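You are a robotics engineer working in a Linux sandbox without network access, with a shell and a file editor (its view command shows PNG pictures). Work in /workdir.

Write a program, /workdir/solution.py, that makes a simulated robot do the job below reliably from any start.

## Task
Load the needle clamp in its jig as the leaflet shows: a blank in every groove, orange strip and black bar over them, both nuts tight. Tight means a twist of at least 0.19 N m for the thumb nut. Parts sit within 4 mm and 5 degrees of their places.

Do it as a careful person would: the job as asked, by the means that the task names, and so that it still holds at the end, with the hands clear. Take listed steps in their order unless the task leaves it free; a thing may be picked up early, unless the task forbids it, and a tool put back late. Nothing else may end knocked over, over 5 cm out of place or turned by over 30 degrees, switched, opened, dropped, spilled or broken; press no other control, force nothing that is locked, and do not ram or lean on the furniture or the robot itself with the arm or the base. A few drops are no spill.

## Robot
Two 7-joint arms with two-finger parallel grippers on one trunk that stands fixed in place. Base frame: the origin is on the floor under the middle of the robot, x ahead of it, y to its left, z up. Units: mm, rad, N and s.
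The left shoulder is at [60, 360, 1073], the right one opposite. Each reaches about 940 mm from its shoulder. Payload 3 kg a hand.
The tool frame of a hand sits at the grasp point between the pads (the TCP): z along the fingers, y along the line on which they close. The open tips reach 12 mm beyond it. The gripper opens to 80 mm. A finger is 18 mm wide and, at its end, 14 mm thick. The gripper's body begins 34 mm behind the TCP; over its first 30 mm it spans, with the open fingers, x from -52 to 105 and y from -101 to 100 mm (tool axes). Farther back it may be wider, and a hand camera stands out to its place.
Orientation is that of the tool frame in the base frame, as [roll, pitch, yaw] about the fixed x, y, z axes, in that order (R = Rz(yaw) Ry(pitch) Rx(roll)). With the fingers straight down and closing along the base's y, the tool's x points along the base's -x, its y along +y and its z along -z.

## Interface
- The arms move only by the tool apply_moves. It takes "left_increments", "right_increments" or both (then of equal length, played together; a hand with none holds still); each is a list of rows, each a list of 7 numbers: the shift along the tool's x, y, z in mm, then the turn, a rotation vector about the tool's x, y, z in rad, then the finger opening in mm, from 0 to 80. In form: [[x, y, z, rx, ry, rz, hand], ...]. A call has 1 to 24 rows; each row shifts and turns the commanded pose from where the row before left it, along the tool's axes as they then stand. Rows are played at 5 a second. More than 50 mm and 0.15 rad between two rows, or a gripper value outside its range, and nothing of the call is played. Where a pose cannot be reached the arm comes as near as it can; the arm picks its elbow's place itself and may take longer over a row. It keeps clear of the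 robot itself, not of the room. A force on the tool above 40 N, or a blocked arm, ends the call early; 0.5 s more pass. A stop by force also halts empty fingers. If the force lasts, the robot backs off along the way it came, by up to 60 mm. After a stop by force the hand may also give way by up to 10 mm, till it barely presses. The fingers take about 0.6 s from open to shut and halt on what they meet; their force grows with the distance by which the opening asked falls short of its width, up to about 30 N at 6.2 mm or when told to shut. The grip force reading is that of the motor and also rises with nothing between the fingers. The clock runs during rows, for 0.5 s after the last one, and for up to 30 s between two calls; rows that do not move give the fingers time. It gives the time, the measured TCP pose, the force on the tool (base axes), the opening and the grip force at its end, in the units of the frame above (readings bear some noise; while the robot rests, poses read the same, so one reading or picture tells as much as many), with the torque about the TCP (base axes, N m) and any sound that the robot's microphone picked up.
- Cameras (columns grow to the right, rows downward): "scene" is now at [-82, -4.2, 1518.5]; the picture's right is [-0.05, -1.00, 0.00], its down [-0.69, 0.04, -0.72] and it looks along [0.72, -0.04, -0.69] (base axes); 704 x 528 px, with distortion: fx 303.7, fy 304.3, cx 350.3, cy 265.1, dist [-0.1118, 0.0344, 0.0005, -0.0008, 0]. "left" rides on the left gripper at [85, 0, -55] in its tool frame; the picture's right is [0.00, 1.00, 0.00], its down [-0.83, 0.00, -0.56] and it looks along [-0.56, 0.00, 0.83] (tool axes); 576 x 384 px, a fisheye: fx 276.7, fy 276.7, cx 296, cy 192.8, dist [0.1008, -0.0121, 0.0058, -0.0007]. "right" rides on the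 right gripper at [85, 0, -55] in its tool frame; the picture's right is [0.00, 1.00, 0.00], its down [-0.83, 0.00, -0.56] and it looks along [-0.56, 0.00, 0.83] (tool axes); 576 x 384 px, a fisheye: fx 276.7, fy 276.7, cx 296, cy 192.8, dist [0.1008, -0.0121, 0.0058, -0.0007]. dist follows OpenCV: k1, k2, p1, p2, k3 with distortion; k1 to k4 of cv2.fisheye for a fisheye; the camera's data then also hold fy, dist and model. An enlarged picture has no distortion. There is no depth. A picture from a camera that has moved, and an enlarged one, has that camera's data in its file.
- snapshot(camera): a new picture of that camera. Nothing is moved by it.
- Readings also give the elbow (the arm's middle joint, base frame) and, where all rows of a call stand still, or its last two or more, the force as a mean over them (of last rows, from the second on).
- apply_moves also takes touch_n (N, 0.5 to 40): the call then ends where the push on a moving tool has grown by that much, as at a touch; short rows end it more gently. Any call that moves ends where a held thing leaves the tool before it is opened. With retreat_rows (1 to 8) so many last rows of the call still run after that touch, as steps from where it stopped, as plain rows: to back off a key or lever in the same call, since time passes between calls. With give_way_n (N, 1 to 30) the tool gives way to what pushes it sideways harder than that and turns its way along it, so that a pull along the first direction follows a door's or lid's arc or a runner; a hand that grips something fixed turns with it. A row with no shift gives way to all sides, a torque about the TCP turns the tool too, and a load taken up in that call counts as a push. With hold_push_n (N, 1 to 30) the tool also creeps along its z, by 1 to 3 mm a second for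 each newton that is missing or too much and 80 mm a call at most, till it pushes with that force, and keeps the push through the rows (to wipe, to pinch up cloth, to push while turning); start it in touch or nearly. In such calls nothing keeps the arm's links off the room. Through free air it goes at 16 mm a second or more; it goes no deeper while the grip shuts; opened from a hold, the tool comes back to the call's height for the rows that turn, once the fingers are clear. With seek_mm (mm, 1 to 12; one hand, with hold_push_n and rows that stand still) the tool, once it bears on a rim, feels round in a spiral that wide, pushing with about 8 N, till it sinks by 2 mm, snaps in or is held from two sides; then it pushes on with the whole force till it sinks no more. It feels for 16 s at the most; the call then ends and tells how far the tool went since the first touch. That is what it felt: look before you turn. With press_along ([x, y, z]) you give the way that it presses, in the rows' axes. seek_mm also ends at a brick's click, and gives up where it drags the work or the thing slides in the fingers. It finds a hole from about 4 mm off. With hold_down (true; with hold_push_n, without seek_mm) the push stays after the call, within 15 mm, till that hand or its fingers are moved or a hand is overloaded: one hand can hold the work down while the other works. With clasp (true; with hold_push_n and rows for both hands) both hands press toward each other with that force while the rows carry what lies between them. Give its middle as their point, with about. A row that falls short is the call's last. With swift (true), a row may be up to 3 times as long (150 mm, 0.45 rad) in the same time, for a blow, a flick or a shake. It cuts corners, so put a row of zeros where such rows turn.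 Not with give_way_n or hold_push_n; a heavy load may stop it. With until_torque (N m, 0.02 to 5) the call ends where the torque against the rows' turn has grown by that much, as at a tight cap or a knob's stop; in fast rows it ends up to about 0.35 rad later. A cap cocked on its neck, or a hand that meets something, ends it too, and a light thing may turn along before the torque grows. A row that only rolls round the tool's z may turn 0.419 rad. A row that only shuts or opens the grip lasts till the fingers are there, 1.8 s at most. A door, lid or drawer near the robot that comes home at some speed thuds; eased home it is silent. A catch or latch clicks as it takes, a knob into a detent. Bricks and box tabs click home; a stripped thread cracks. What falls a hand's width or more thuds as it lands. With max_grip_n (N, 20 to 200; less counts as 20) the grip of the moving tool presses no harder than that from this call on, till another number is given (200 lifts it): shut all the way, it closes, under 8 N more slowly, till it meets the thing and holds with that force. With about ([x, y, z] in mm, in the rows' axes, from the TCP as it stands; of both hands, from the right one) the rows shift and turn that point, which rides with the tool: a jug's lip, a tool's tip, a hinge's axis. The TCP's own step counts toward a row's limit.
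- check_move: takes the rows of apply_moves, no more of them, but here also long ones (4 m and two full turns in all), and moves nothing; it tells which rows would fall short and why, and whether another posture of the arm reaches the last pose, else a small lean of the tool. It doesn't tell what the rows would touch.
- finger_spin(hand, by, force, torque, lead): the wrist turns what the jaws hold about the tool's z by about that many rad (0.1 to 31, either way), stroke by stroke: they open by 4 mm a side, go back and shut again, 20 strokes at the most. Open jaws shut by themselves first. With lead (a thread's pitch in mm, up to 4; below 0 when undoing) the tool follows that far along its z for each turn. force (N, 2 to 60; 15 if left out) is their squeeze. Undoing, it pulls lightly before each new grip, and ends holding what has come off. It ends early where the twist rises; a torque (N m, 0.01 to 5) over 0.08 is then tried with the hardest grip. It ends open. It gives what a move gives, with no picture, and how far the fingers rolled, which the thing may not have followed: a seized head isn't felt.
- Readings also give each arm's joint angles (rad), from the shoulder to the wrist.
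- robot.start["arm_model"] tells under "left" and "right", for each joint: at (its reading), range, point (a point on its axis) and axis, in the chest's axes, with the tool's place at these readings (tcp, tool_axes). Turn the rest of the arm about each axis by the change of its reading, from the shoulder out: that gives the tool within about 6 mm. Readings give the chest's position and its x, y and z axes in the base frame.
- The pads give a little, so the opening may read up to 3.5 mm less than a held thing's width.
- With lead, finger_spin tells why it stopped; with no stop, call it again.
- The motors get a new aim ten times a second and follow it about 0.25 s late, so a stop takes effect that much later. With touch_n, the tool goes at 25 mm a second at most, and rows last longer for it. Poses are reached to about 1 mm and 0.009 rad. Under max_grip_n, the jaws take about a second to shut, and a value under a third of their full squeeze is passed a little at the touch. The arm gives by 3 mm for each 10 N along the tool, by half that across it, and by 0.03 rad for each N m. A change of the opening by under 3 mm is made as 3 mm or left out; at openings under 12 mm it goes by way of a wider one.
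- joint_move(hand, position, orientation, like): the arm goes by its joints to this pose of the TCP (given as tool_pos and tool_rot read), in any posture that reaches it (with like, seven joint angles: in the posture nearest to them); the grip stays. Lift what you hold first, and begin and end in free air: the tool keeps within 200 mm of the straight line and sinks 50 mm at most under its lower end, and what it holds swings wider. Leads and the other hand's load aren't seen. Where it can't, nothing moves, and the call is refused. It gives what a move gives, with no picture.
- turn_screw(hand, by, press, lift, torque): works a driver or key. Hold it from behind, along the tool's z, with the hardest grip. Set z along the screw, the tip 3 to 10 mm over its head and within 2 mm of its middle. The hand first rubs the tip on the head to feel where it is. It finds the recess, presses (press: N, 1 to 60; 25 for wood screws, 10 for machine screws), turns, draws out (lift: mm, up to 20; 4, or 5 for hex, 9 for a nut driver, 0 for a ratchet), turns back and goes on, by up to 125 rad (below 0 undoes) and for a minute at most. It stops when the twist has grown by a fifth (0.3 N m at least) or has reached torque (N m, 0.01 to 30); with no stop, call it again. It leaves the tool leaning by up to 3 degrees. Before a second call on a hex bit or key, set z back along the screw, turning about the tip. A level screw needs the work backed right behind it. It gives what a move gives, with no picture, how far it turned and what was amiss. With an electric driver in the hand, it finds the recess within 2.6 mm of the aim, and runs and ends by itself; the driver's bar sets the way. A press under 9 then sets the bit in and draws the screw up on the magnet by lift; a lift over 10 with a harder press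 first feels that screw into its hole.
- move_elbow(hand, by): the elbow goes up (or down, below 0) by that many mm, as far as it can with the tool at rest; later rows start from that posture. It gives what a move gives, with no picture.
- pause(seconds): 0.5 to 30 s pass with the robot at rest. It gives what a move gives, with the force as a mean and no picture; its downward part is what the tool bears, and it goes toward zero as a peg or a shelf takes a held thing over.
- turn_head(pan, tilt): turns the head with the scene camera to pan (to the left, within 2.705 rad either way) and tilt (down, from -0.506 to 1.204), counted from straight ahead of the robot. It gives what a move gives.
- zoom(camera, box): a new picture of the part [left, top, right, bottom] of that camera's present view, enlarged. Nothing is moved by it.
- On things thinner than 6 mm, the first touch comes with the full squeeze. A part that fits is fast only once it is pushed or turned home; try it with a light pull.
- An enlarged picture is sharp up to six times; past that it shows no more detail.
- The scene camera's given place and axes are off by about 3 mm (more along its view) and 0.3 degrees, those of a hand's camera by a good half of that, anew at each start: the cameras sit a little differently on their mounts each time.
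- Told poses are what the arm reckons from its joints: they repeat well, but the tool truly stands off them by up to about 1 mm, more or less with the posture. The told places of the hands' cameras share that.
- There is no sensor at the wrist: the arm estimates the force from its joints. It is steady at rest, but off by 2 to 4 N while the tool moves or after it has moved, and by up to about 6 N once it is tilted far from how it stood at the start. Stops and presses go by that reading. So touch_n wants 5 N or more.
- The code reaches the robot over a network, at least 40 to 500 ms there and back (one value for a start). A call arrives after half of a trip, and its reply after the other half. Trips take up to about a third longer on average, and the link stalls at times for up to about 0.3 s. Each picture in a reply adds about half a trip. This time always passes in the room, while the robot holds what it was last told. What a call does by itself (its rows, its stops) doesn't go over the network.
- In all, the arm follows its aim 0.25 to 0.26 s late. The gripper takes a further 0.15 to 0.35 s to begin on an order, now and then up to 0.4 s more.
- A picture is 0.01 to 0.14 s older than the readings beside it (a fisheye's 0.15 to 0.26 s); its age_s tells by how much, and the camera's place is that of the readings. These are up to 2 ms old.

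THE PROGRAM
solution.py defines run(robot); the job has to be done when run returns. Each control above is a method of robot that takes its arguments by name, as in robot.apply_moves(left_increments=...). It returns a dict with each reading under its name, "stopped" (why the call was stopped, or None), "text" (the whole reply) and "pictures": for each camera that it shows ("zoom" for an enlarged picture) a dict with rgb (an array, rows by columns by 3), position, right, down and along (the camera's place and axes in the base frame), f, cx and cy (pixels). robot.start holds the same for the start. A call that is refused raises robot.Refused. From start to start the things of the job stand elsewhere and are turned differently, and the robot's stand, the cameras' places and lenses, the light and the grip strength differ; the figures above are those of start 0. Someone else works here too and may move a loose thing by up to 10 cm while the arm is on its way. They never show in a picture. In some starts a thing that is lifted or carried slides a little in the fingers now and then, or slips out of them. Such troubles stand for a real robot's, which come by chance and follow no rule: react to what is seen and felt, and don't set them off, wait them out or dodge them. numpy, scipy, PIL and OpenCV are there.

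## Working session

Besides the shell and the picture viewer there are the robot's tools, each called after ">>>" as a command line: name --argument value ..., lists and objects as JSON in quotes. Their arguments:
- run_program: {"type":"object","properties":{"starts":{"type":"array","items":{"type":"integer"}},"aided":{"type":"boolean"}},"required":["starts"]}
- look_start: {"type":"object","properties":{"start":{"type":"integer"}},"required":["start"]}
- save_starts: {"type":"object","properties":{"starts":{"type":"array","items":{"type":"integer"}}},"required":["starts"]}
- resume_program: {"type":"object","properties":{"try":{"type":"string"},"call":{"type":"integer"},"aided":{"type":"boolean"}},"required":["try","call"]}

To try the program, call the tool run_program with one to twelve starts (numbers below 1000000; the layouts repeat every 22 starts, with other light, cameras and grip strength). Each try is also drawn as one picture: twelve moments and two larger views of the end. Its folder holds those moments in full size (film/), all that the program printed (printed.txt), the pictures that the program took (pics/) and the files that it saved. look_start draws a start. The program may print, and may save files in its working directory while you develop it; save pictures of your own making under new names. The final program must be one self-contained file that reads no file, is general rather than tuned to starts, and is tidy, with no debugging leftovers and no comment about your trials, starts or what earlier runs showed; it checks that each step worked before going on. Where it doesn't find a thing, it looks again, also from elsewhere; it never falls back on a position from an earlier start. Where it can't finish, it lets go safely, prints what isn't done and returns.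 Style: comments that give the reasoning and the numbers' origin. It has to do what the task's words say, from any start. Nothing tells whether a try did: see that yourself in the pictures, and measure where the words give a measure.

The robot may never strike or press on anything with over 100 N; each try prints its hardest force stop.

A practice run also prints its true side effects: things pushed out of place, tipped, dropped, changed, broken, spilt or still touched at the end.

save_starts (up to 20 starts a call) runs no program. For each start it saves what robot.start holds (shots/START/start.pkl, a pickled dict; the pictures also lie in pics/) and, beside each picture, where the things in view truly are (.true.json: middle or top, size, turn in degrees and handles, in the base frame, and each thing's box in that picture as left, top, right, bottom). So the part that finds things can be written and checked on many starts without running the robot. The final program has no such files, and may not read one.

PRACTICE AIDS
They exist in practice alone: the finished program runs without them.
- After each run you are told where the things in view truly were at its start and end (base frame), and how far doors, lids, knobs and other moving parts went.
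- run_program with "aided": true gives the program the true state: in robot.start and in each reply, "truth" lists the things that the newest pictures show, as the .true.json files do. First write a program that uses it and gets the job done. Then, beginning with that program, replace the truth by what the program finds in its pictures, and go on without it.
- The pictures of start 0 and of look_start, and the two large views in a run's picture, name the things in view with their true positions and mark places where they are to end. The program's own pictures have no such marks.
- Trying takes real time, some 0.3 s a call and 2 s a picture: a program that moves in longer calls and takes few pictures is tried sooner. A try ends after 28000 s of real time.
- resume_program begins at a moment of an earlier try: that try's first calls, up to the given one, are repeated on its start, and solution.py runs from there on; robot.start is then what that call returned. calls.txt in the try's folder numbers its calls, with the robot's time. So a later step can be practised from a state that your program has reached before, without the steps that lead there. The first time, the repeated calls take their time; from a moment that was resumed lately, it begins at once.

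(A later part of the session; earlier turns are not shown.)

```bash
cd /workdir; ls; wc -l src/*.py; cat src/10_geometry.py src/20_vision.py
```

```text
dev
ov.py
pics
runs
shots
solution.py
src
start0
  120 src/10_geometry.py
  210 src/20_vision.py
  164 src/30_parts.py
   85 src/40_spot.py
  174 src/50_arm.py
  404 src/60_bench.py
  443 src/70_job.py
 1600 total
import copy
import functools
import itertools

import cv2
import numpy as np
from scipy.optimize import linprog
from scipy.spatial import ConvexHull
from scipy.spatial.transform import Rotation

# ---------------------------------------------------------------------------
# Geometry. A pose is a 4 x 4 matrix; lengths are mm, angles rad.
# ---------------------------------------------------------------------------

X, Y, Z = np.eye(3)
DEG = np.pi / 180
inv = np.linalg.inv
norm = np.linalg.norm


def unit(v):
    return v / np.maximum(norm(v, axis=-1, keepdims=True), 1e-9)


def pose(place=(0, 0, 0), turn=(0, 0, 0)):
    """The pose with this place and this rotation vector."""
    T = np.eye(4)
    T[:3, :3] = Rotation.from_rotvec(np.asarray(turn, float)).as_matrix()
    T[:3, 3] = place
    return T


def shift(x=0.0, y=0.0, z=0.0):
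    return pose((x, y, z))


def turn(axis, angle):
    return pose(turn=np.asarray(axis) * angle)


def apply(T, points):
    return np.asarray(points, float) @ T[:3, :3].T + T[:3, 3]


def rotvec(T):
    return Rotation.from_matrix(T[:3, :3]).as_rotvec()


def placed(T, place):
    """T's orientation at another place."""
    T = T.copy()
    T[:3, 3] = place
    return T


def heading(T):
    return np.arctan2(T[1, 0], T[0, 0])


def tilt(T):
    return np.arccos(np.clip(T[2, 2], -1, 1))


def flat(place, yaw=0.0):
    """The pose of a thing that lies level."""
    return pose(place, Z * yaw)


def level(T):
    return flat(T[:3, 3], heading(T))


def raised(T, by):
    return shift(z=by) @ T


def unrolled(T, up=Z):
    """T, rolled about its x axis till its z axis points up as far as it can."""
    return T @ turn(X, np.arctan2(-T[:3, 1] @ up, T[:3, 2] @ up))


def wrap(angle, period=2 * np.pi):
    return (angle + period / 2) % period - period / 2


def span(limit, step):
    """Steps from -limit to limit, zero among them."""
    n = int(round(limit / step))
    return np.arange(-n, n + 1) * step


def box(xs, ys, zs):
    return np.array(list(itertools.product(xs, ys, zs)), float)


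def drum(x, y, radius, zs):
    """The corners of an upright, twelve-sided cylinder."""
    return np.array([(x + radius * np.cos(a), y + radius * np.sin(a), z)
                     for a in np.arange(12) * np.pi / 6 for z in zs])


def planes(corners):
    """The faces of a convex solid, as rows (outward normal, offset)."""
    return np.unique(np.round(ConvexHull(corners).equations, 6), axis=0)


def hidden(eye, points, solids, margin):
    """Which points lie behind one of the solids, each grown by the margin."""
    rays = points - eye
    out = np.zeros(len(points), bool)
    for faces in solids:
        gap = faces[:, :3] @ eye + faces[:, 3] - margin
        rate = rays @ faces[:, :3].T
        at = -gap / np.where(np.abs(rate) < 1e-9, 1e-9, rate)
        enter = np.where(rate <= -1e-9, at, 0).max(1)
        leave = np.where(rate > -1e-9, at, 1).min(1)
        out |= np.maximum(enter, 0) < np.minimum(leave, 1)
    return out


# ---------------------------------------------------------------------------
# Pictures, and fitting a part's edges to them.
# ---------------------------------------------------------------------------

class View:
    """A picture with its camera. `fix` is the correction of the camera's told pose."""

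    def __init__(self, picture, fix=np.eye(4)):
        self.rgb = np.asarray(picture["rgb"], np.float32)
        self.smooth = cv2.GaussianBlur(self.rgb, (0, 0), 0.8)
        axes = np.stack([picture[k] for k in ("right", "down", "along")], 1)
        self.T = pose(picture["position"], Rotation.from_matrix(axes).as_rotvec()) @ fix
        self.focal = np.array([picture["f"], picture.get("fy", picture["f"])])
        self.centre = np.array([picture["cx"], picture["cy"]])
        self.lens, self.dist = picture.get("model"), picture.get("dist")
        self.size = np.array(self.rgb.shape[1::-1])
        self.screens = []  # (pose, solids) of whatever may stand in the way
        self.hand = None  # the pose of the hand that took it

    @property
    def eye(self):
        return self.T[:3, 3]

    def project(self, points):
        c = (np.asarray(points, float) - self.eye) @ self.T[:3, :3]
        k = self.dist
        if self.lens == "fisheye":
            a = np.arctan2(norm(c[..., :2], axis=-1), c[..., 2])[..., None]
            a = np.minimum(a, 1.6)
            xy = unit(c[..., :2]) * a * np.polyval([k[3], k[2], k[1], k[0], 1], a * a)
        else:
            xy = c[..., :2] / np.maximum(c[..., 2:], 1e-3)
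            if self.lens:
                r2 = np.minimum((xy ** 2).sum(-1, keepdims=True), 4)
                p = np.array([k[3], k[2]])
                xy = xy * (np.polyval([k[4], k[1], k[0], 1], r2) + 2 * (xy @ p)[..., None]) + p * r2
        return self.centre + self.focal * xy

    def inside(self, pixels, border=3):
        return ((pixels > border) & (pixels < self.size - 1 - border)).all(-1)

    def shows(self, points):
        """Which points are in the picture and not behind a screen."""
        ok = self.inside(self.project(points))
        for T, solids in self.screens:
            back = inv(T)
            ok[ok] = ~hidden(apply(back, self.eye), apply(back, points[ok]), solids, 0.7)
        return ok

    def sample(self, pixels):
        """The colours at a two-dimensional array of pixels."""
        return cv2.remap(self.smooth, pixels.astype(np.float32), None, cv2.INTER_LINEAR,
                         borderMode=cv2.BORDER_REPLICATE)


def dotted(lines, step):
    """Points every `step` along polylines, with their directions."""
    points, along = [np.zeros((0, 3))], [np.zeros((0, 3))]
    for line in lines:
        line = np.asarray(line, float)
        for a, b in zip(line, line[1:]):
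            n = max(1, int(round(norm(b - a) / step)))
            points.append(a + np.outer((np.arange(n) + 0.5) / n, b - a))
            along.append(np.tile(unit(b - a), (n, 1)))
    return np.vstack(points), np.vstack(along)


def ring(x, y, z, radius, n=24):
    # A fitted point is the middle of a chord, so the corners lie a little outside.
    a, radius = np.linspace(0, 2 * np.pi, n + 1), radius / np.cos(np.pi / n)
    return np.stack([x + radius * np.cos(a), y + radius * np.sin(a), np.full(n + 1, z)], 1)


def frame(xs, ys, z):
    return [(xs[i], ys[j], z) for i, j in ((0, 0), (1, 0), (1, 1), (0, 1), (0, 0))]


class Shape:
    """A part: the edges that show in pictures, and convex solids that hide them.

    `rods` (end, end, radius) are cylinders, whose outline depends on the eye.
    A long part's `ends` begin this far from its middle, along y.
    """

    def __init__(self, lines, solids, rods=(), step=2.0, ends=None):
        self.points, self.along = dotted(lines, step)
        self.rods, self.step, self.ends = rods, step, ends
        self.corners = list(solids)
        self.solids = [planes(s) for s in solids]

    def joined(self, other, T):
        """This shape with the other one fixed to it at T."""
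        both = Shape([], self.corners + [apply(T, c) for c in other.corners],
                     list(self.rods) + [(*apply(T, [a, b]), r) for a, b, r in other.rods],
                     self.step, self.ends)
        both.points = np.vstack([self.points, apply(T, other.points)])
        both.along = np.vstack([self.along, other.along @ T[:3, :3].T])
        return both

    def edges(self, eye):
        outline = []
        for a, b, radius in self.rods:
            a, b = np.array(a, float), np.array(b, float)
            axis = unit(b - a)
            to_eye = eye - a - axis * ((eye - a) @ axis)
            near = min(radius / max(norm(to_eye), 1e-6), 1.0)
            for side in (-1, 1):
                off = near * unit(to_eye) + side * np.sqrt(1 - near ** 2) * np.cross(axis, unit(to_eye))
                outline.append([a + radius * off, b + radius * off])
        points, along = dotted(outline, self.step)
        points, along = np.vstack([self.points, points]), np.vstack([self.along, along])
        # The solids are shrunk, so that an edge is not hidden by its own faces.
        seen = ~hidden(eye, points, self.solids, -0.15)
        return points[seen], along[seen]


def profiles(view, shape, T, reach):
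    """The contrast across each visible edge point, out to `reach` mm either side.

    Gives the contrast by pixel of offset, the pixels a mm at each point, how each
    point's offset changes with a small move in the part's own axes, and the points.
    """
    points, along = shape.edges(apply(inv(T), view.eye))
    seen = view.shows(apply(T, points))
    points, along = points[seen], along[seen]
    if not len(points):
        return None
    here = apply(T, points)
    pixels = view.project(here)
    tangent = unit(view.project(apply(T, points + 0.1 * along)) - pixels)
    normal = tangent[:, ::-1] * (1, -1)
    rate = np.stack([10 * ((view.project(here + 0.1 * axis) - pixels) * normal).sum(1)
                     for axis in T[:3, :3].T], 1)
    scale = norm(rate, axis=1)
    offsets = span(np.clip(reach * scale.max(), 3, 150) + 2, 1)
    grid = pixels[:, None] + offsets[:, None] * normal[:, None]
    colour = sum(view.sample(grid + k * tangent[:, None]) for k in (-3, -1.5, 0, 1.5, 3)) / 5
    # Contrast counts against the local brightness: the black bar on the dark jig matters too.
    contrast = norm(np.gradient(colour, axis=1), axis=2) / np.sqrt(colour.mean(2) + 15)
    return contrast * view.inside(grid, 1), scale, np.hstack([rate, np.cross(points, rate)]), points


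FAINT = 0.3  # contrast that grain alone stays under


def search(views, shape, T, moves, blur):
    """The pose, out of T and these small moves (rows of six), that puts most edges on contrast."""
    reach = norm(moves[:, :3], axis=1).max() + norm(moves[:, 3:], axis=1).max() * 125
    score = np.zeros(len(moves))
    for view in views:
        found = profiles(view, shape, T, reach)
        if found is None:
            continue
        contrast, scale, jacobian, _ = (a[::1 + len(a) // 500] for a in found)
        width = max(blur * np.median(scale), 1.0)
        merit = cv2.dilate(contrast / (contrast + 3 * FAINT), np.ones((1, 2 * int(width) + 1)))
        merit = cv2.GaussianBlur(merit, (2 * int(2 * width) + 1, 1), width)
        last = merit.shape[1] - 1
        for row, slope in zip(merit, jacobian):
            score += row[np.clip(np.rint(moves @ slope + last / 2), 0, last).astype(int)]
    best = moves[np.argmax(score)]
    return T @ pose(best[:3], best[3:])


def grid_moves(**axes):
    """All combinations of steps along x, y, z and about them (rx, ry, rz); each is (limit, step)."""
    spans = [span(*axes[name]) if name in axes else [0.0] for name in ("x", "y", "z", "rx", "ry", "rz")]
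    return np.array(list(itertools.product(*spans)))


def nearest_edges(view, shape, T, width):
    """For each edge point: how a move shifts it and how far off its edge shows, both in units of
    `width` mm, how plain that edge is, and whether the point tells where the part's end is."""
    found = profiles(view, shape, T, 2 * width)
    if found is None:
        return np.zeros((0, 6)), np.zeros(0), np.zeros(0), np.zeros(0, bool)
    contrast, scale, jacobian, points = found
    left, mid, right = contrast[:, :-2], contrast[:, 1:-1], contrast[:, 2:]
    offset = np.arange(mid.shape[1]) - mid.shape[1] // 2 \
        + 0.5 * (right - left) / np.maximum(2 * mid - left - right, 1e-6)
    slack = np.maximum(width * scale, 1.2)[:, None]
    merit = np.where((mid > left) & (mid >= right) & (mid > FAINT),
                     mid / (mid + 3 * FAINT) / (1 + (offset / slack) ** 2) ** 2, 0)
    pick = np.arange(len(mid)), merit.argmax(1)
    telling = (np.abs(points[:, 1]) > (shape.ends or 0)) & (np.abs(jacobian[:, 1]) > 0.3 * scale)
    return jacobian / slack, np.where(merit[pick] > 0, (offset / slack)[pick], 9), merit[pick], telling


def fit(views, shape, T, spread, reach=1.5):
    """Fit the shape's edges to the views, starting from T.

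    `spread` is how far each of the six coordinates is expected to be off (0 holds it).
    Gives the pose and the share of the visible edge points that found their edge.
    """
    spread = np.maximum(spread, 1e-6)
    moved = np.zeros(6)
    for width in (reach, reach, 0.6 * reach, 0.6, 0.4, 0.3, 0.3):
        rows, gaps, merit, telling = map(np.concatenate, zip(*[nearest_edges(v, shape, T, width) for v in views]))
        step = np.linalg.solve((rows.T * merit) @ rows + np.diag(spread ** -2.0),
                               (rows.T * merit) @ gaps - moved / spread ** 2)
        T, moved = T @ pose(step[:3], step[3:]), moved + step
    hits = np.abs(gaps) < 1
    share = hits.sum() / max(len(hits), 30)
    if shape.ends and telling.sum() >= 15:
        # Long edges and rows of teeth match just as well a tooth further on, so the ends have to
        # show too. They are short and rounded, and get a tenth for free.
        share = min(share, hits[telling].mean() + 0.1)
    return T, share
```

```bash
cd /workdir; cat src/30_parts.py src/40_spot.py src/50_arm.py
```

```text
# ---------------------------------------------------------------------------
# The parts, as measured in close-up pictures. Each has its origin in the middle
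# of its underside, x across the clamp (away from the comb), y along it, z up.
# ---------------------------------------------------------------------------

SIDES = (-1, 1)
PITCH = 18.0
GROOVES = PITCH * (np.arange(10) - 4.5)
STUDS = np.array([[-9.0, -110.0], [-9.0, 110.0]])
STUD_TOP = 42.0
PLATE = 10.0  # thickness of the jig's plate
BLANK_RADIUS = 1.6
BLANK_SEAT = np.array([-40.7, 0.0, 12.0 + BLANK_RADIUS])  # midway between the two end stops
STRIP_SEAT = 15.2  # height of the blanks' tops in the jaw
STRIP_THICK, BAR_THICK = 6.0, 10.0
NUT_RADIUS, NUT_HEIGHT = 12.9, 13.0
CARRIER = 20.0  # the pallet and the rest hold their parts this high over the table


def teeth(xs, flank, crest):
    """Edges and solids of a row of V notches, whose floors lie 12 mm high."""
    lines, solids = [], []
    for y, s in itertools.product(GROOVES, SIDES):
        foot, top = y + s * flank, y + s * crest
        lines += [[(x, top, 20) for x in xs], [(x, foot, 12) for x in xs]]
        lines += [[(x, foot, 12), (x, top, 20)] for x in xs]
    for y in np.append(GROOVES - PITCH / 2, 90):
        wide, narrow = (np.clip([y - PITCH / 2 + d, y + PITCH / 2 - d], -90, 90) for d in (flank, crest))
        solids.append(np.vstack([box(xs, wide, [12]), box(xs, narrow, [20])]))
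    return lines, solids


def jig_shape():
    """The origin is the middle of the pocket's floor."""
    lines, solids = teeth((-101.9, -88.7), 1.35, 7.2)
    lines += [frame((-108.8, -104.75), (-90, 90), 20), frame((-119.3, 44.3), (-149.7, 149.7), 0),
              [(-108.8, -90, 0), (-108.8, 90, 0)]]
    solids += [box((-108.8, -104.75), (-90, 90), (0, 20)), box((-104.8, -88.7), (-90, 90), (0, 12)),
               box((-119.5, 44.5), (-150, 150), (-PLATE, 0))]
    for s in SIDES:
        for xs, ys in (((-36.2, -28.6), (97.6, 122)), ((28.6, 36.2), (97.6, 122)), ((-26.3, 26.3), (127.5, 137.2))):
            lines.append(frame(xs, s * np.array(ys), 8))
            solids.append(box(xs, s * np.array(ys), (0, 8)))
    return Shape(lines, solids, ends=89.9)


def jaw_shape():
    lines, solids = teeth((8.6, 21.4), 1.15, 7.4)
    lines += [frame((-26, 26), (-125, 125), 0), frame((23.4, 26), (-90, 90), 20)]
    solids += [box((-26, 26), (-125, 125), (0, 12)), box((23.4, 26), (-90, 90), (12, 20))]
    for y, s in itertools.product(GROOVES, SIDES):
        lines += [[(-26, y + s * half, z), (6, y + s * half, z)] for half, z in ((1.15, 12), (3.4, 15))]
    for y in np.append(GROOVES - PITCH / 2, 90):
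        solids.append(box((-26, 6), np.clip([y - 5.6, y + 5.6], -90, 90), (12, 15)))
    rods = []
    for s, (x, y) in zip(SIDES, STUDS):
        lines += [[(-26, s * 90, 12), (-26, s * 125, 12), (26, s * 125, 12), (26, s * 90, 12)],
                  frame((-24, 6), (s * 94.2, s * 125), 15), [(23.4, s * 90, 12), (23.4, s * 90, 20)],
                  [(26, s * 90, 12), (26, s * 90, 20)]]
        solids += [box((-24, 6), (s * 94.2, s * 125), (12, 15)), drum(x, y, 2.9, (15, STUD_TOP - 1))]
        rods.append(((x, y, 16), (x, y, STUD_TOP - 1), 2.9))
        lines.append(ring(x, y, STUD_TOP, 2.05, 8))
    return Shape(lines, solids, rods, ends=89.9)


def plank_shape(thick):
    """The strip or the bar: a flat with a 7.5 mm hole for each stud."""
    # Their edges are bevelled, so the outlines lie a little inside the full size.
    lines = [frame((-13.85, 13.85), (-121.85, 121.85), z) for z in (0.15, thick - 0.15)]
    lines += [ring(0, y, thick, 3.75) for y in STUDS[:, 1]]
    lines += [[(x, y, 0), (x, y, thick)] for x in (-13.85, 13.85) for y in (-121.85, 121.85)]
    return Shape(lines, [box((-13.85, 13.85), (-121.85, 121.85), (0.15, thick - 0.15))], step=1.5, ends=89.9)


def nut_shape():
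    """A knurled wheel on a short boss."""
    lines = [ring(0, 0, NUT_HEIGHT - 0.5, NUT_RADIUS - 0.2, 48), ring(0, 0, 3.2, NUT_RADIUS - 0.1, 48),
             ring(0, 0, NUT_HEIGHT, 3.3)]
    rods = [((0, 0, 3.5), (0, 0, NUT_HEIGHT - 1), NUT_RADIUS)]
    return Shape(lines, [drum(0, 0, NUT_RADIUS - 0.2, (3.2, NUT_HEIGHT - 0.5))], rods, step=1.0)


def blank_shape():
    """The origin is its centre; it lies along x."""
    r = BLANK_RADIUS
    a = np.linspace(0, 2 * np.pi, 13)
    ends = [np.stack([np.full(13, 59.8 * s), r * np.cos(a), r * np.sin(a)], 1) for s in SIDES]
    return Shape(ends, [np.vstack(ends)], [((-59, 0, 0), (59, 0, 0), r)], step=1.5)


def pallet_shape():
    lines, solids = [frame((-65.8, 65.8), (-99.8, 99.8), 6)], [box((-66, 66), (-100, 100), (0, 6))]
    for s in SIDES:
        xs = (38 * s, 46 * s)
        solids.append(box(xs, (-90, 90), (6, CARRIER)))
        for y in np.append(GROOVES - PITCH / 2, 90):
            ys = np.clip([y - 5.2, y + 5.2], -90, 90)
            lines.append(frame(xs, ys, 24))
            solids.append(box(xs, ys, (CARRIER, 24)))
    return Shape(lines, solids, ends=89.9)


def rest_shape():
    rails = [((-55, 55), (70 * s, 80 * s)) for s in SIDES]
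    return Shape([frame((-60, 60), (-90, 90), 6)] + [frame(*rail, CARRIER) for rail in rails],
                 [box((-60, 60), (-90, 90), (0, 6))] + [box(*rail, (6, CARRIER)) for rail in rails])


JIG, JAW, NUT, BLANK = jig_shape(), jaw_shape(), nut_shape(), blank_shape()
STRIP, BAR = plank_shape(STRIP_THICK), plank_shape(BAR_THICK)
PALLET, REST = pallet_shape(), rest_shape()
SHAPES = {"jig": JIG, "jaw": JAW, "strip": STRIP, "bar": BAR, "nut": NUT, "blank": BLANK,
          "pallet": PALLET, "rest": REST}


def shape_of(name):
    """A thing's name begins with its kind."""
    return SHAPES[name.split()[0]]


def bounds(name, T=np.eye(4)):
    return apply(T, np.vstack(shape_of(name).corners))


def width_of(name):
    """The width at which the fingers take a part: its lesser one."""
    return np.ptp(bounds(name)[:, :2], axis=0).min()


# ---------------------------------------------------------------------------
# The hand, in its tool frame, as measured in pictures of it.
# ---------------------------------------------------------------------------

TIP = 12.0
CAMERA = np.array([85.0, 0.0, -55.0])


def pad_shape(opening):
    """The outlines of the two black pads, as the hand's own camera sees them."""
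    outlines = ([(6.4, 0.3, 11.55), (6.4, 9, 11.55)],
                [(-8.4, 8, -5.35), (-8.4, 0, -5.35), (-8.7, 0, 1.1)],
                [(-8.85, 0, 5.75), (-8.6, 0, 8.8), (-6.75, 0, 11.05), (-2.2, 0, 12.15)],
                [(2.25, 0, 12.15), (6.4, 0, 11.55)],
                [(8.7, 9.4, -5.35), (8.7, 9.3, 7)],
                [(8.1, 8.2, -5.4), (-8.5, 8.2, -5.4)])
    return Shape([(np.array(line) + Y * opening / 2) * (1, s, 1) for s in SIDES for line in outlines], [], step=0.8)


def hand_corners(opening):
    """The hand as convex solids: the fingers first, then the rest."""
    solids = []
    for s in SIDES:
        def across(*ys):
            return s * (opening / 2 + np.array(ys))
        solids.append(box((-9, 9), across(0, 14.5), (-5.5, TIP)))
        solids.append(np.vstack([box((-9, 9), across(8, 15), [-5.5]), box((-10.5, 10.5), across(18, 26), [-24])]))
        solids.append(box((-10.5, 10.5), across(10, 26), (-34, -24)))
    body = np.vstack([box((-17, 17), (-93, 93), [-34]), box((-21, 21), (-101, 101), [-42]),
                      box((-32, 32), (-104, 104), [-110])])
    camera = np.array([(x, y, z) for x, z in ((89, -47), (108, -68), (92, -84), (70, -60)) for y in (-14, 14)])
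    stalk = np.array([(x, y, z) for x, z in ((80, -66), (80, -80), (25, -88), (25, -102)) for y in (-7, 7)])
    return solids + [body, box((-52, -26), (-17, 17), (-83, -42)), drum(0, 0, 46, (-100, -230)), camera, stalk]


# ---------------------------------------------------------------------------
# Spotting parts by colour, in a picture laid flat onto the table.
# ---------------------------------------------------------------------------

AREA = np.array([[440.0, -660.0], [1000.0, 660.0]])  # the corners of what the arms reach


def table_grid(z, step):
    xs, ys = (np.arange(low, high, step) for low, high in AREA.T)
    return np.stack(np.meshgrid(xs, ys, [z], indexing="ij"), -1)[:, :, 0]


def colour_mask(view, colour, table):
    """Which pixels have this colour, judged against the grey of the table top."""
    pixels = view.project(table_grid(table, 10))
    seen = view.sample(pixels)[view.inside(pixels)]
    if len(seen) < 20:
        return np.zeros(view.rgb.shape[:2], np.float32)
    grey = seen[np.ptp(seen, axis=1) <= 0.35 * seen.max(1)]
    grey = grey if len(grey) >= 20 else seen
    white = np.median(grey[grey.sum(1) >= np.median(grey.sum(1))], axis=0)
    r, g, b = np.moveaxis(view.smooth / np.maximum(white, 1), 2, 0)
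    warm = (r - b > 0.4 * r) & (r > 0.12)
    yellow = (g - b) / np.maximum(r - b, 1e-3)  # 0 for red, 1 for yellow
    blue = (b - r > 0.35 * b) & (b > g) & (b > 0.15)
    brightest = np.maximum(np.maximum(r, g), b)
    return {"red": warm & (yellow < 0.17),
            "orange": warm & (yellow > 0.2) & (yellow < 0.54),
            "brass": warm & (yellow > 0.54) & (yellow < 1.0),
            "blue": blue,
            "dark": (brightest < 0.6) & ~blue & ~warm,
            "black": (brightest < 0.27) & ~blue & ~warm}[colour].astype(np.float32)


# For each shape: its colour, the height at which that shows, the patch that has
# it (x from, x to, half the length), and a patch inside it that hasn't.
LOOKS = {
    JIG: ("dark", 0, (-119.5, 44.5, 150), (-109, -85, 90)),
    JAW: ("red", 18, (22, 27, 90), None),
    STRIP: ("orange", 4, (-15, 15, 122), None),
    BAR: ("black", 6, (-15, 15, 122), None),
    NUT: ("brass", 8, (-11, 11, 11), None),
    BLANK: ("steel", 0, (-60, 60, 1.6), None),
    PALLET: ("blue", 6, (-66, 66, 100), None),
    REST: ("blue", 6, (-60, 60, 90), None),
}


def spot(view, shape, z, table, count):
    """Rough poses at height z where the shape's colour patch shows, the best first."""
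    colour, height, patch, gap = LOOKS[shape]
    step = 2.0
    pixels = view.project(table_grid(z + height, step / 2)).astype(np.float32)
    mask = cv2.remap(colour_mask(view, colour, table), pixels, None, cv2.INTER_LINEAR) * view.inside(pixels)
    mask = cv2.resize(mask, None, fx=0.5, fy=0.5, interpolation=cv2.INTER_AREA)

    reach = span(np.hypot(max(-patch[0], patch[1]), patch[2]) + 12, step)
    u, v = np.meshgrid(reach, reach, indexing="ij")
    half_turn = patch[0] == -patch[1]
    yaws = [0.0] if shape is NUT else np.arange(-90, 90 if half_turn else 270, 2 if shape is JAW else 4) * DEG
    best, best_yaw = np.full(mask.shape, -1, np.float32), np.zeros(mask.shape)
    for yaw in yaws:
        x, y = u * np.cos(yaw) + v * np.sin(yaw), v * np.cos(yaw) - u * np.sin(yaw)

        def within(low, high, half, grow=0):
            return (x >= low - grow) & (x <= high + grow) & (np.abs(y) <= half + grow)

        core, rim = within(*patch), within(*patch, 12) & ~within(*patch, 5)
        kernel = core / core.sum() - rim / rim.sum()
        if gap:
            kernel -= 0.2 * within(*gap) / within(*gap).sum()
        score = cv2.filter2D(mask, -1, kernel.astype(np.float32), borderType=cv2.BORDER_CONSTANT)
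        best_yaw[score > best] = yaw
        best = np.maximum(best, score)

    found = []
    for _ in range(count):
        i, j = np.unravel_index(np.argmax(best), best.shape)
        if best[i, j] < 0.2:
            break
        found.append(flat((*(AREA[0] + step * np.array([i, j]) + 0.5), z), best_yaw[i, j]))
        cv2.circle(best, (int(j), int(i)), int(max(patch[2], 20) / step), -1, -1)
    return found


# ---------------------------------------------------------------------------
# The arms.
# ---------------------------------------------------------------------------

DOWN = turn(Y, np.pi)
MOUNT = placed(turn(Y, -34.2 * DEG) @ turn(Z, np.pi / 2), CAMERA)  # the camera, as the robot tells it
TOUCH = 7.0  # N: clear of the 2 to 4 N by which the force reading drifts


class Mishap(Exception):
    """A step went wrong and is worth another try; the text says what happened."""


class Stuck(Exception):
    """The job can't go on; the text says why."""


def pointing(place, yaw, lean=(0.0, 0.0)):
    """A hand's pose: fingers down, turned by yaw, the tips then leaning toward `lean` by its length.

    At yaw 0 the camera is on the robot's side and the fingers close along y.
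    """
    return pose(place, (lean[1], -lean[0], 0)) @ turn(Z, yaw) @ DOWN


class Arm:
    def __init__(self, robot, side):
        self.robot, self.side, self.reply = robot, side, robot.start
        self.sign = 1 if side == "left" else -1
        self.shoulder = np.add(robot.start["chest position"], robot.start["arm_model"][side]["point"][0])
        self.opening, self.closed = 80.0, False  # how wide the fingers stand unless they are shut
        self.load = None  # the name of what they hold
        self.held = self.source = None  # its pose in the tool's frame, and the pose it was taken from
        self.lens = robot.start["pictures"][side]
        # Readings and pictures disagree on the hand's place by a steady mm or so; the pictures count.
        self.offset = (View(self.lens).T @ inv(MOUNT))[:3, 3] - self.reply[side + "_tool_pos"]
        self.aim = self.pose  # the commanded pose, as far as it is known
        self.fix = np.eye(4)

    @property
    def pose(self):
        angles = Rotation.from_euler("xyz", self.reply[self.side + "_tool_rot"])
        return pose(self.reply[self.side + "_tool_pos"] + self.offset, angles.as_rotvec())

    @property
    def width(self):
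        return self.reply[self.side + "_grip_width"]

    @property
    def holds(self):
        """Whether the load is still there: without it the fingers shut. The thinnest, a blank, reads 1.7 mm."""
        return self.load is not None and self.width > width_of(self.load) / 4

    def posture(self, T):
        """The pose's yaw, as the last joint has to get there, its lean, and how far it is within reach (mm).

        From the arm's model: the wrist lies 207 mm behind the TCP and 88 mm aside, toward the
        shoulder, and can be 719 mm from that. The last joint goes 164 degrees either way from
        a middle that lies 45 degrees off the arm's plane.
        """
        lean = unit(T[:2, 2]) * np.arccos(np.clip(-T[2, 2], -1, 1))
        upright = inv(pose(turn=(lean[1], -lean[0], 0)))
        x, y, z = apply(upright, T[:3, 3] - 207 * T[:3, 2] - self.shoulder)
        middle = np.arctan2(y, x) - self.sign * 45 * DEG
        roll = wrap(heading(upright @ T @ DOWN) - middle)
        spare = min(719 - np.hypot(np.hypot(x, y) - 88, z), 50 * (160 * DEG - abs(roll)))
        return middle + roll, lean, spare

    def reaches(self, T):
        # 4 mm are kept in hand for the corrections made by eye.
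        return self.posture(T)[2] > 4

    def path(self, start, goal, step):
        """Poses a row apart; the hand turns the way round that its last joint allows."""
        (yaw0, lean0, _), (yaw1, lean1, _) = self.posture(start), self.posture(goal)
        way = goal[:3, 3] - start[:3, 3]
        n = int(max(norm(way) / step, (abs(yaw1 - yaw0) + norm(lean1 - lean0)) / 0.14)) + 1
        return [pointing(start[:3, 3] + t * way, yaw0 + t * (yaw1 - yaw0), lean0 + t * (lean1 - lean0))
                for t in np.arange(1, n + 1) / n]

    def play(self, poses, **options):
        """Play one row for each pose. True if they ended early, at a touch that was asked for."""
        steps = [inv(a) @ b for a, b in zip([self.aim] + poses, poses)]
        rows = [[*map(float, (*d[:3, 3], *rotvec(d), 0 if self.closed else self.opening))] for d in steps]
        self.reply = self.robot.apply_moves(**{self.side + "_increments": rows}, **options)
        stopped = self.reply["stopped"]
        # Friction leaves the hand half a mm off its aim, now this way, now that; so the
        # reading corrects the aim only by degrees, unless the rows were cut short.
        off = inv(poses[-1]) @ self.pose
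        arrived = not stopped and norm(off[:3, 3]) < 5 and norm(rotvec(off)) < 0.05
        self.aim = poses[-1] @ pose(off[:3, 3] / 4, rotvec(off) / 4) if arrived else self.pose
        if self.load and not self.holds:
            raise Mishap(f"the {self.load} slipped out of the {self.side} hand")
        if not (arrived or stopped and "touch_n" in options):
            raise Mishap(f"the {self.side} hand didn't get where it was sent ({stopped or 'it fell short'})")
        return not arrived

    def move(self, *goals, step=45.0, **options):
        """Go through these poses. True if that ended early, at a touch that was asked for."""
        poses = [self.aim]
        for goal in goals:
            # A still row at each corner, which the arm would cut otherwise.
            poses += self.path(poses[-1], goal, step) + [goal]
        return any(self.play(poses[i:i + 24], **options) for i in range(1, len(poses), 24))

    def feel(self, goal, force=TOUCH):
        """Go there slowly, and stop at a touch. True if there was one."""
        # At 7.5 mm a second the arm's lag takes it 2 mm further, which adds some 13 N at the worst.
        return self.move(goal, step=1.5, touch_n=force)

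    def rise(self, by, step=45.0):
        self.move(raised(self.aim, by), step=step)

    def correct(self, goal):
        """Shift the aim by what the hand is off this pose."""
        self.move(goal @ inv(self.pose) @ self.aim)

    def shut(self):
        self.closed = True
        self.play([self.aim])

    def open(self, opening=None):
        self.opening, self.closed, self.load = opening or self.opening, False, None
        self.play([self.aim])

    def spin(self, by):
        """Turn the nut between the fingers, stroke by stroke. True if it turned hard."""
        # The thread is M6, of 1 mm pitch. Short of 0.3 N m, the twist is lost in the reading's scatter.
        self.load = None
        self.reply = self.robot.finger_spin(hand=self.side, by=float(by), lead=float(np.sign(by)), torque=0.3)
        self.aim, self.closed = self.pose, False
        return bool(self.reply["stopped"])

    def twist(self, readings):
        """The torque on the hand about the upright, as a mean: one reading scatters by 0.04 N m."""
        replies = [self.reply] + [self.robot.pause(seconds=0.5) for _ in range(readings - 1)]
        return np.mean([reply[self.side + "_ft_torque"][2] for reply in replies])

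    def view(self, picture):
        view = View(picture, self.fix)
        view.hand = view.T @ inv(MOUNT @ self.fix)
        view.screens.append((view.hand, [planes(c) for c in hand_corners(self.width)[:8]]))
        return view

    def look(self, points=None):
        """A picture from the hand's camera, enlarged around the points if some are given."""
        if points is not None:
            whole = View(self.lens)
            whole.T = self.pose @ MOUNT @ self.fix
            pixels = whole.project(points)
            # Enlarging shows more up to six times, which is a box of 96 px.
            half = np.clip(np.ptp(pixels, axis=0).max() / 2 + 8, 48, whole.size.min() / 2)
            middle = np.clip((pixels.min(0) + pixels.max(0)) / 2, half, whole.size - half)
            if half < 150:
                corners = [int(c) for c in (*(middle - half), *(middle + half))]
                return self.view(self.robot.zoom(camera=self.side, box=corners)["pictures"]["zoom"])
        return self.view(self.robot.snapshot(camera=self.side)["pictures"][self.side])

    def calibrate(self):
        """Find how the camera really sits on the hand, from where the pads show in its picture."""
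        picture = self.lens
        for opening in (60, 40, 80):
            view, pads = View(picture), pad_shape(self.width)
            told = view.T @ inv(MOUNT)
            seen = search([view], pads, told, grid_moves(x=(6, 0.5), y=(5, 0.5), z=(6, 0.5)), 0.3)
            seen, share = fit([view], pads, seen, [3, 3, 3, 0.003, 0.003, 0.003], 0.8)
            if share > 0.8:
                self.fix = inv(MOUNT) @ inv(seen) @ view.T
                return
            self.open(opening)
            picture = self.robot.snapshot(camera=self.side)["pictures"][self.side]
        raise Stuck(f"the {self.side} camera doesn't show the fingers")
```

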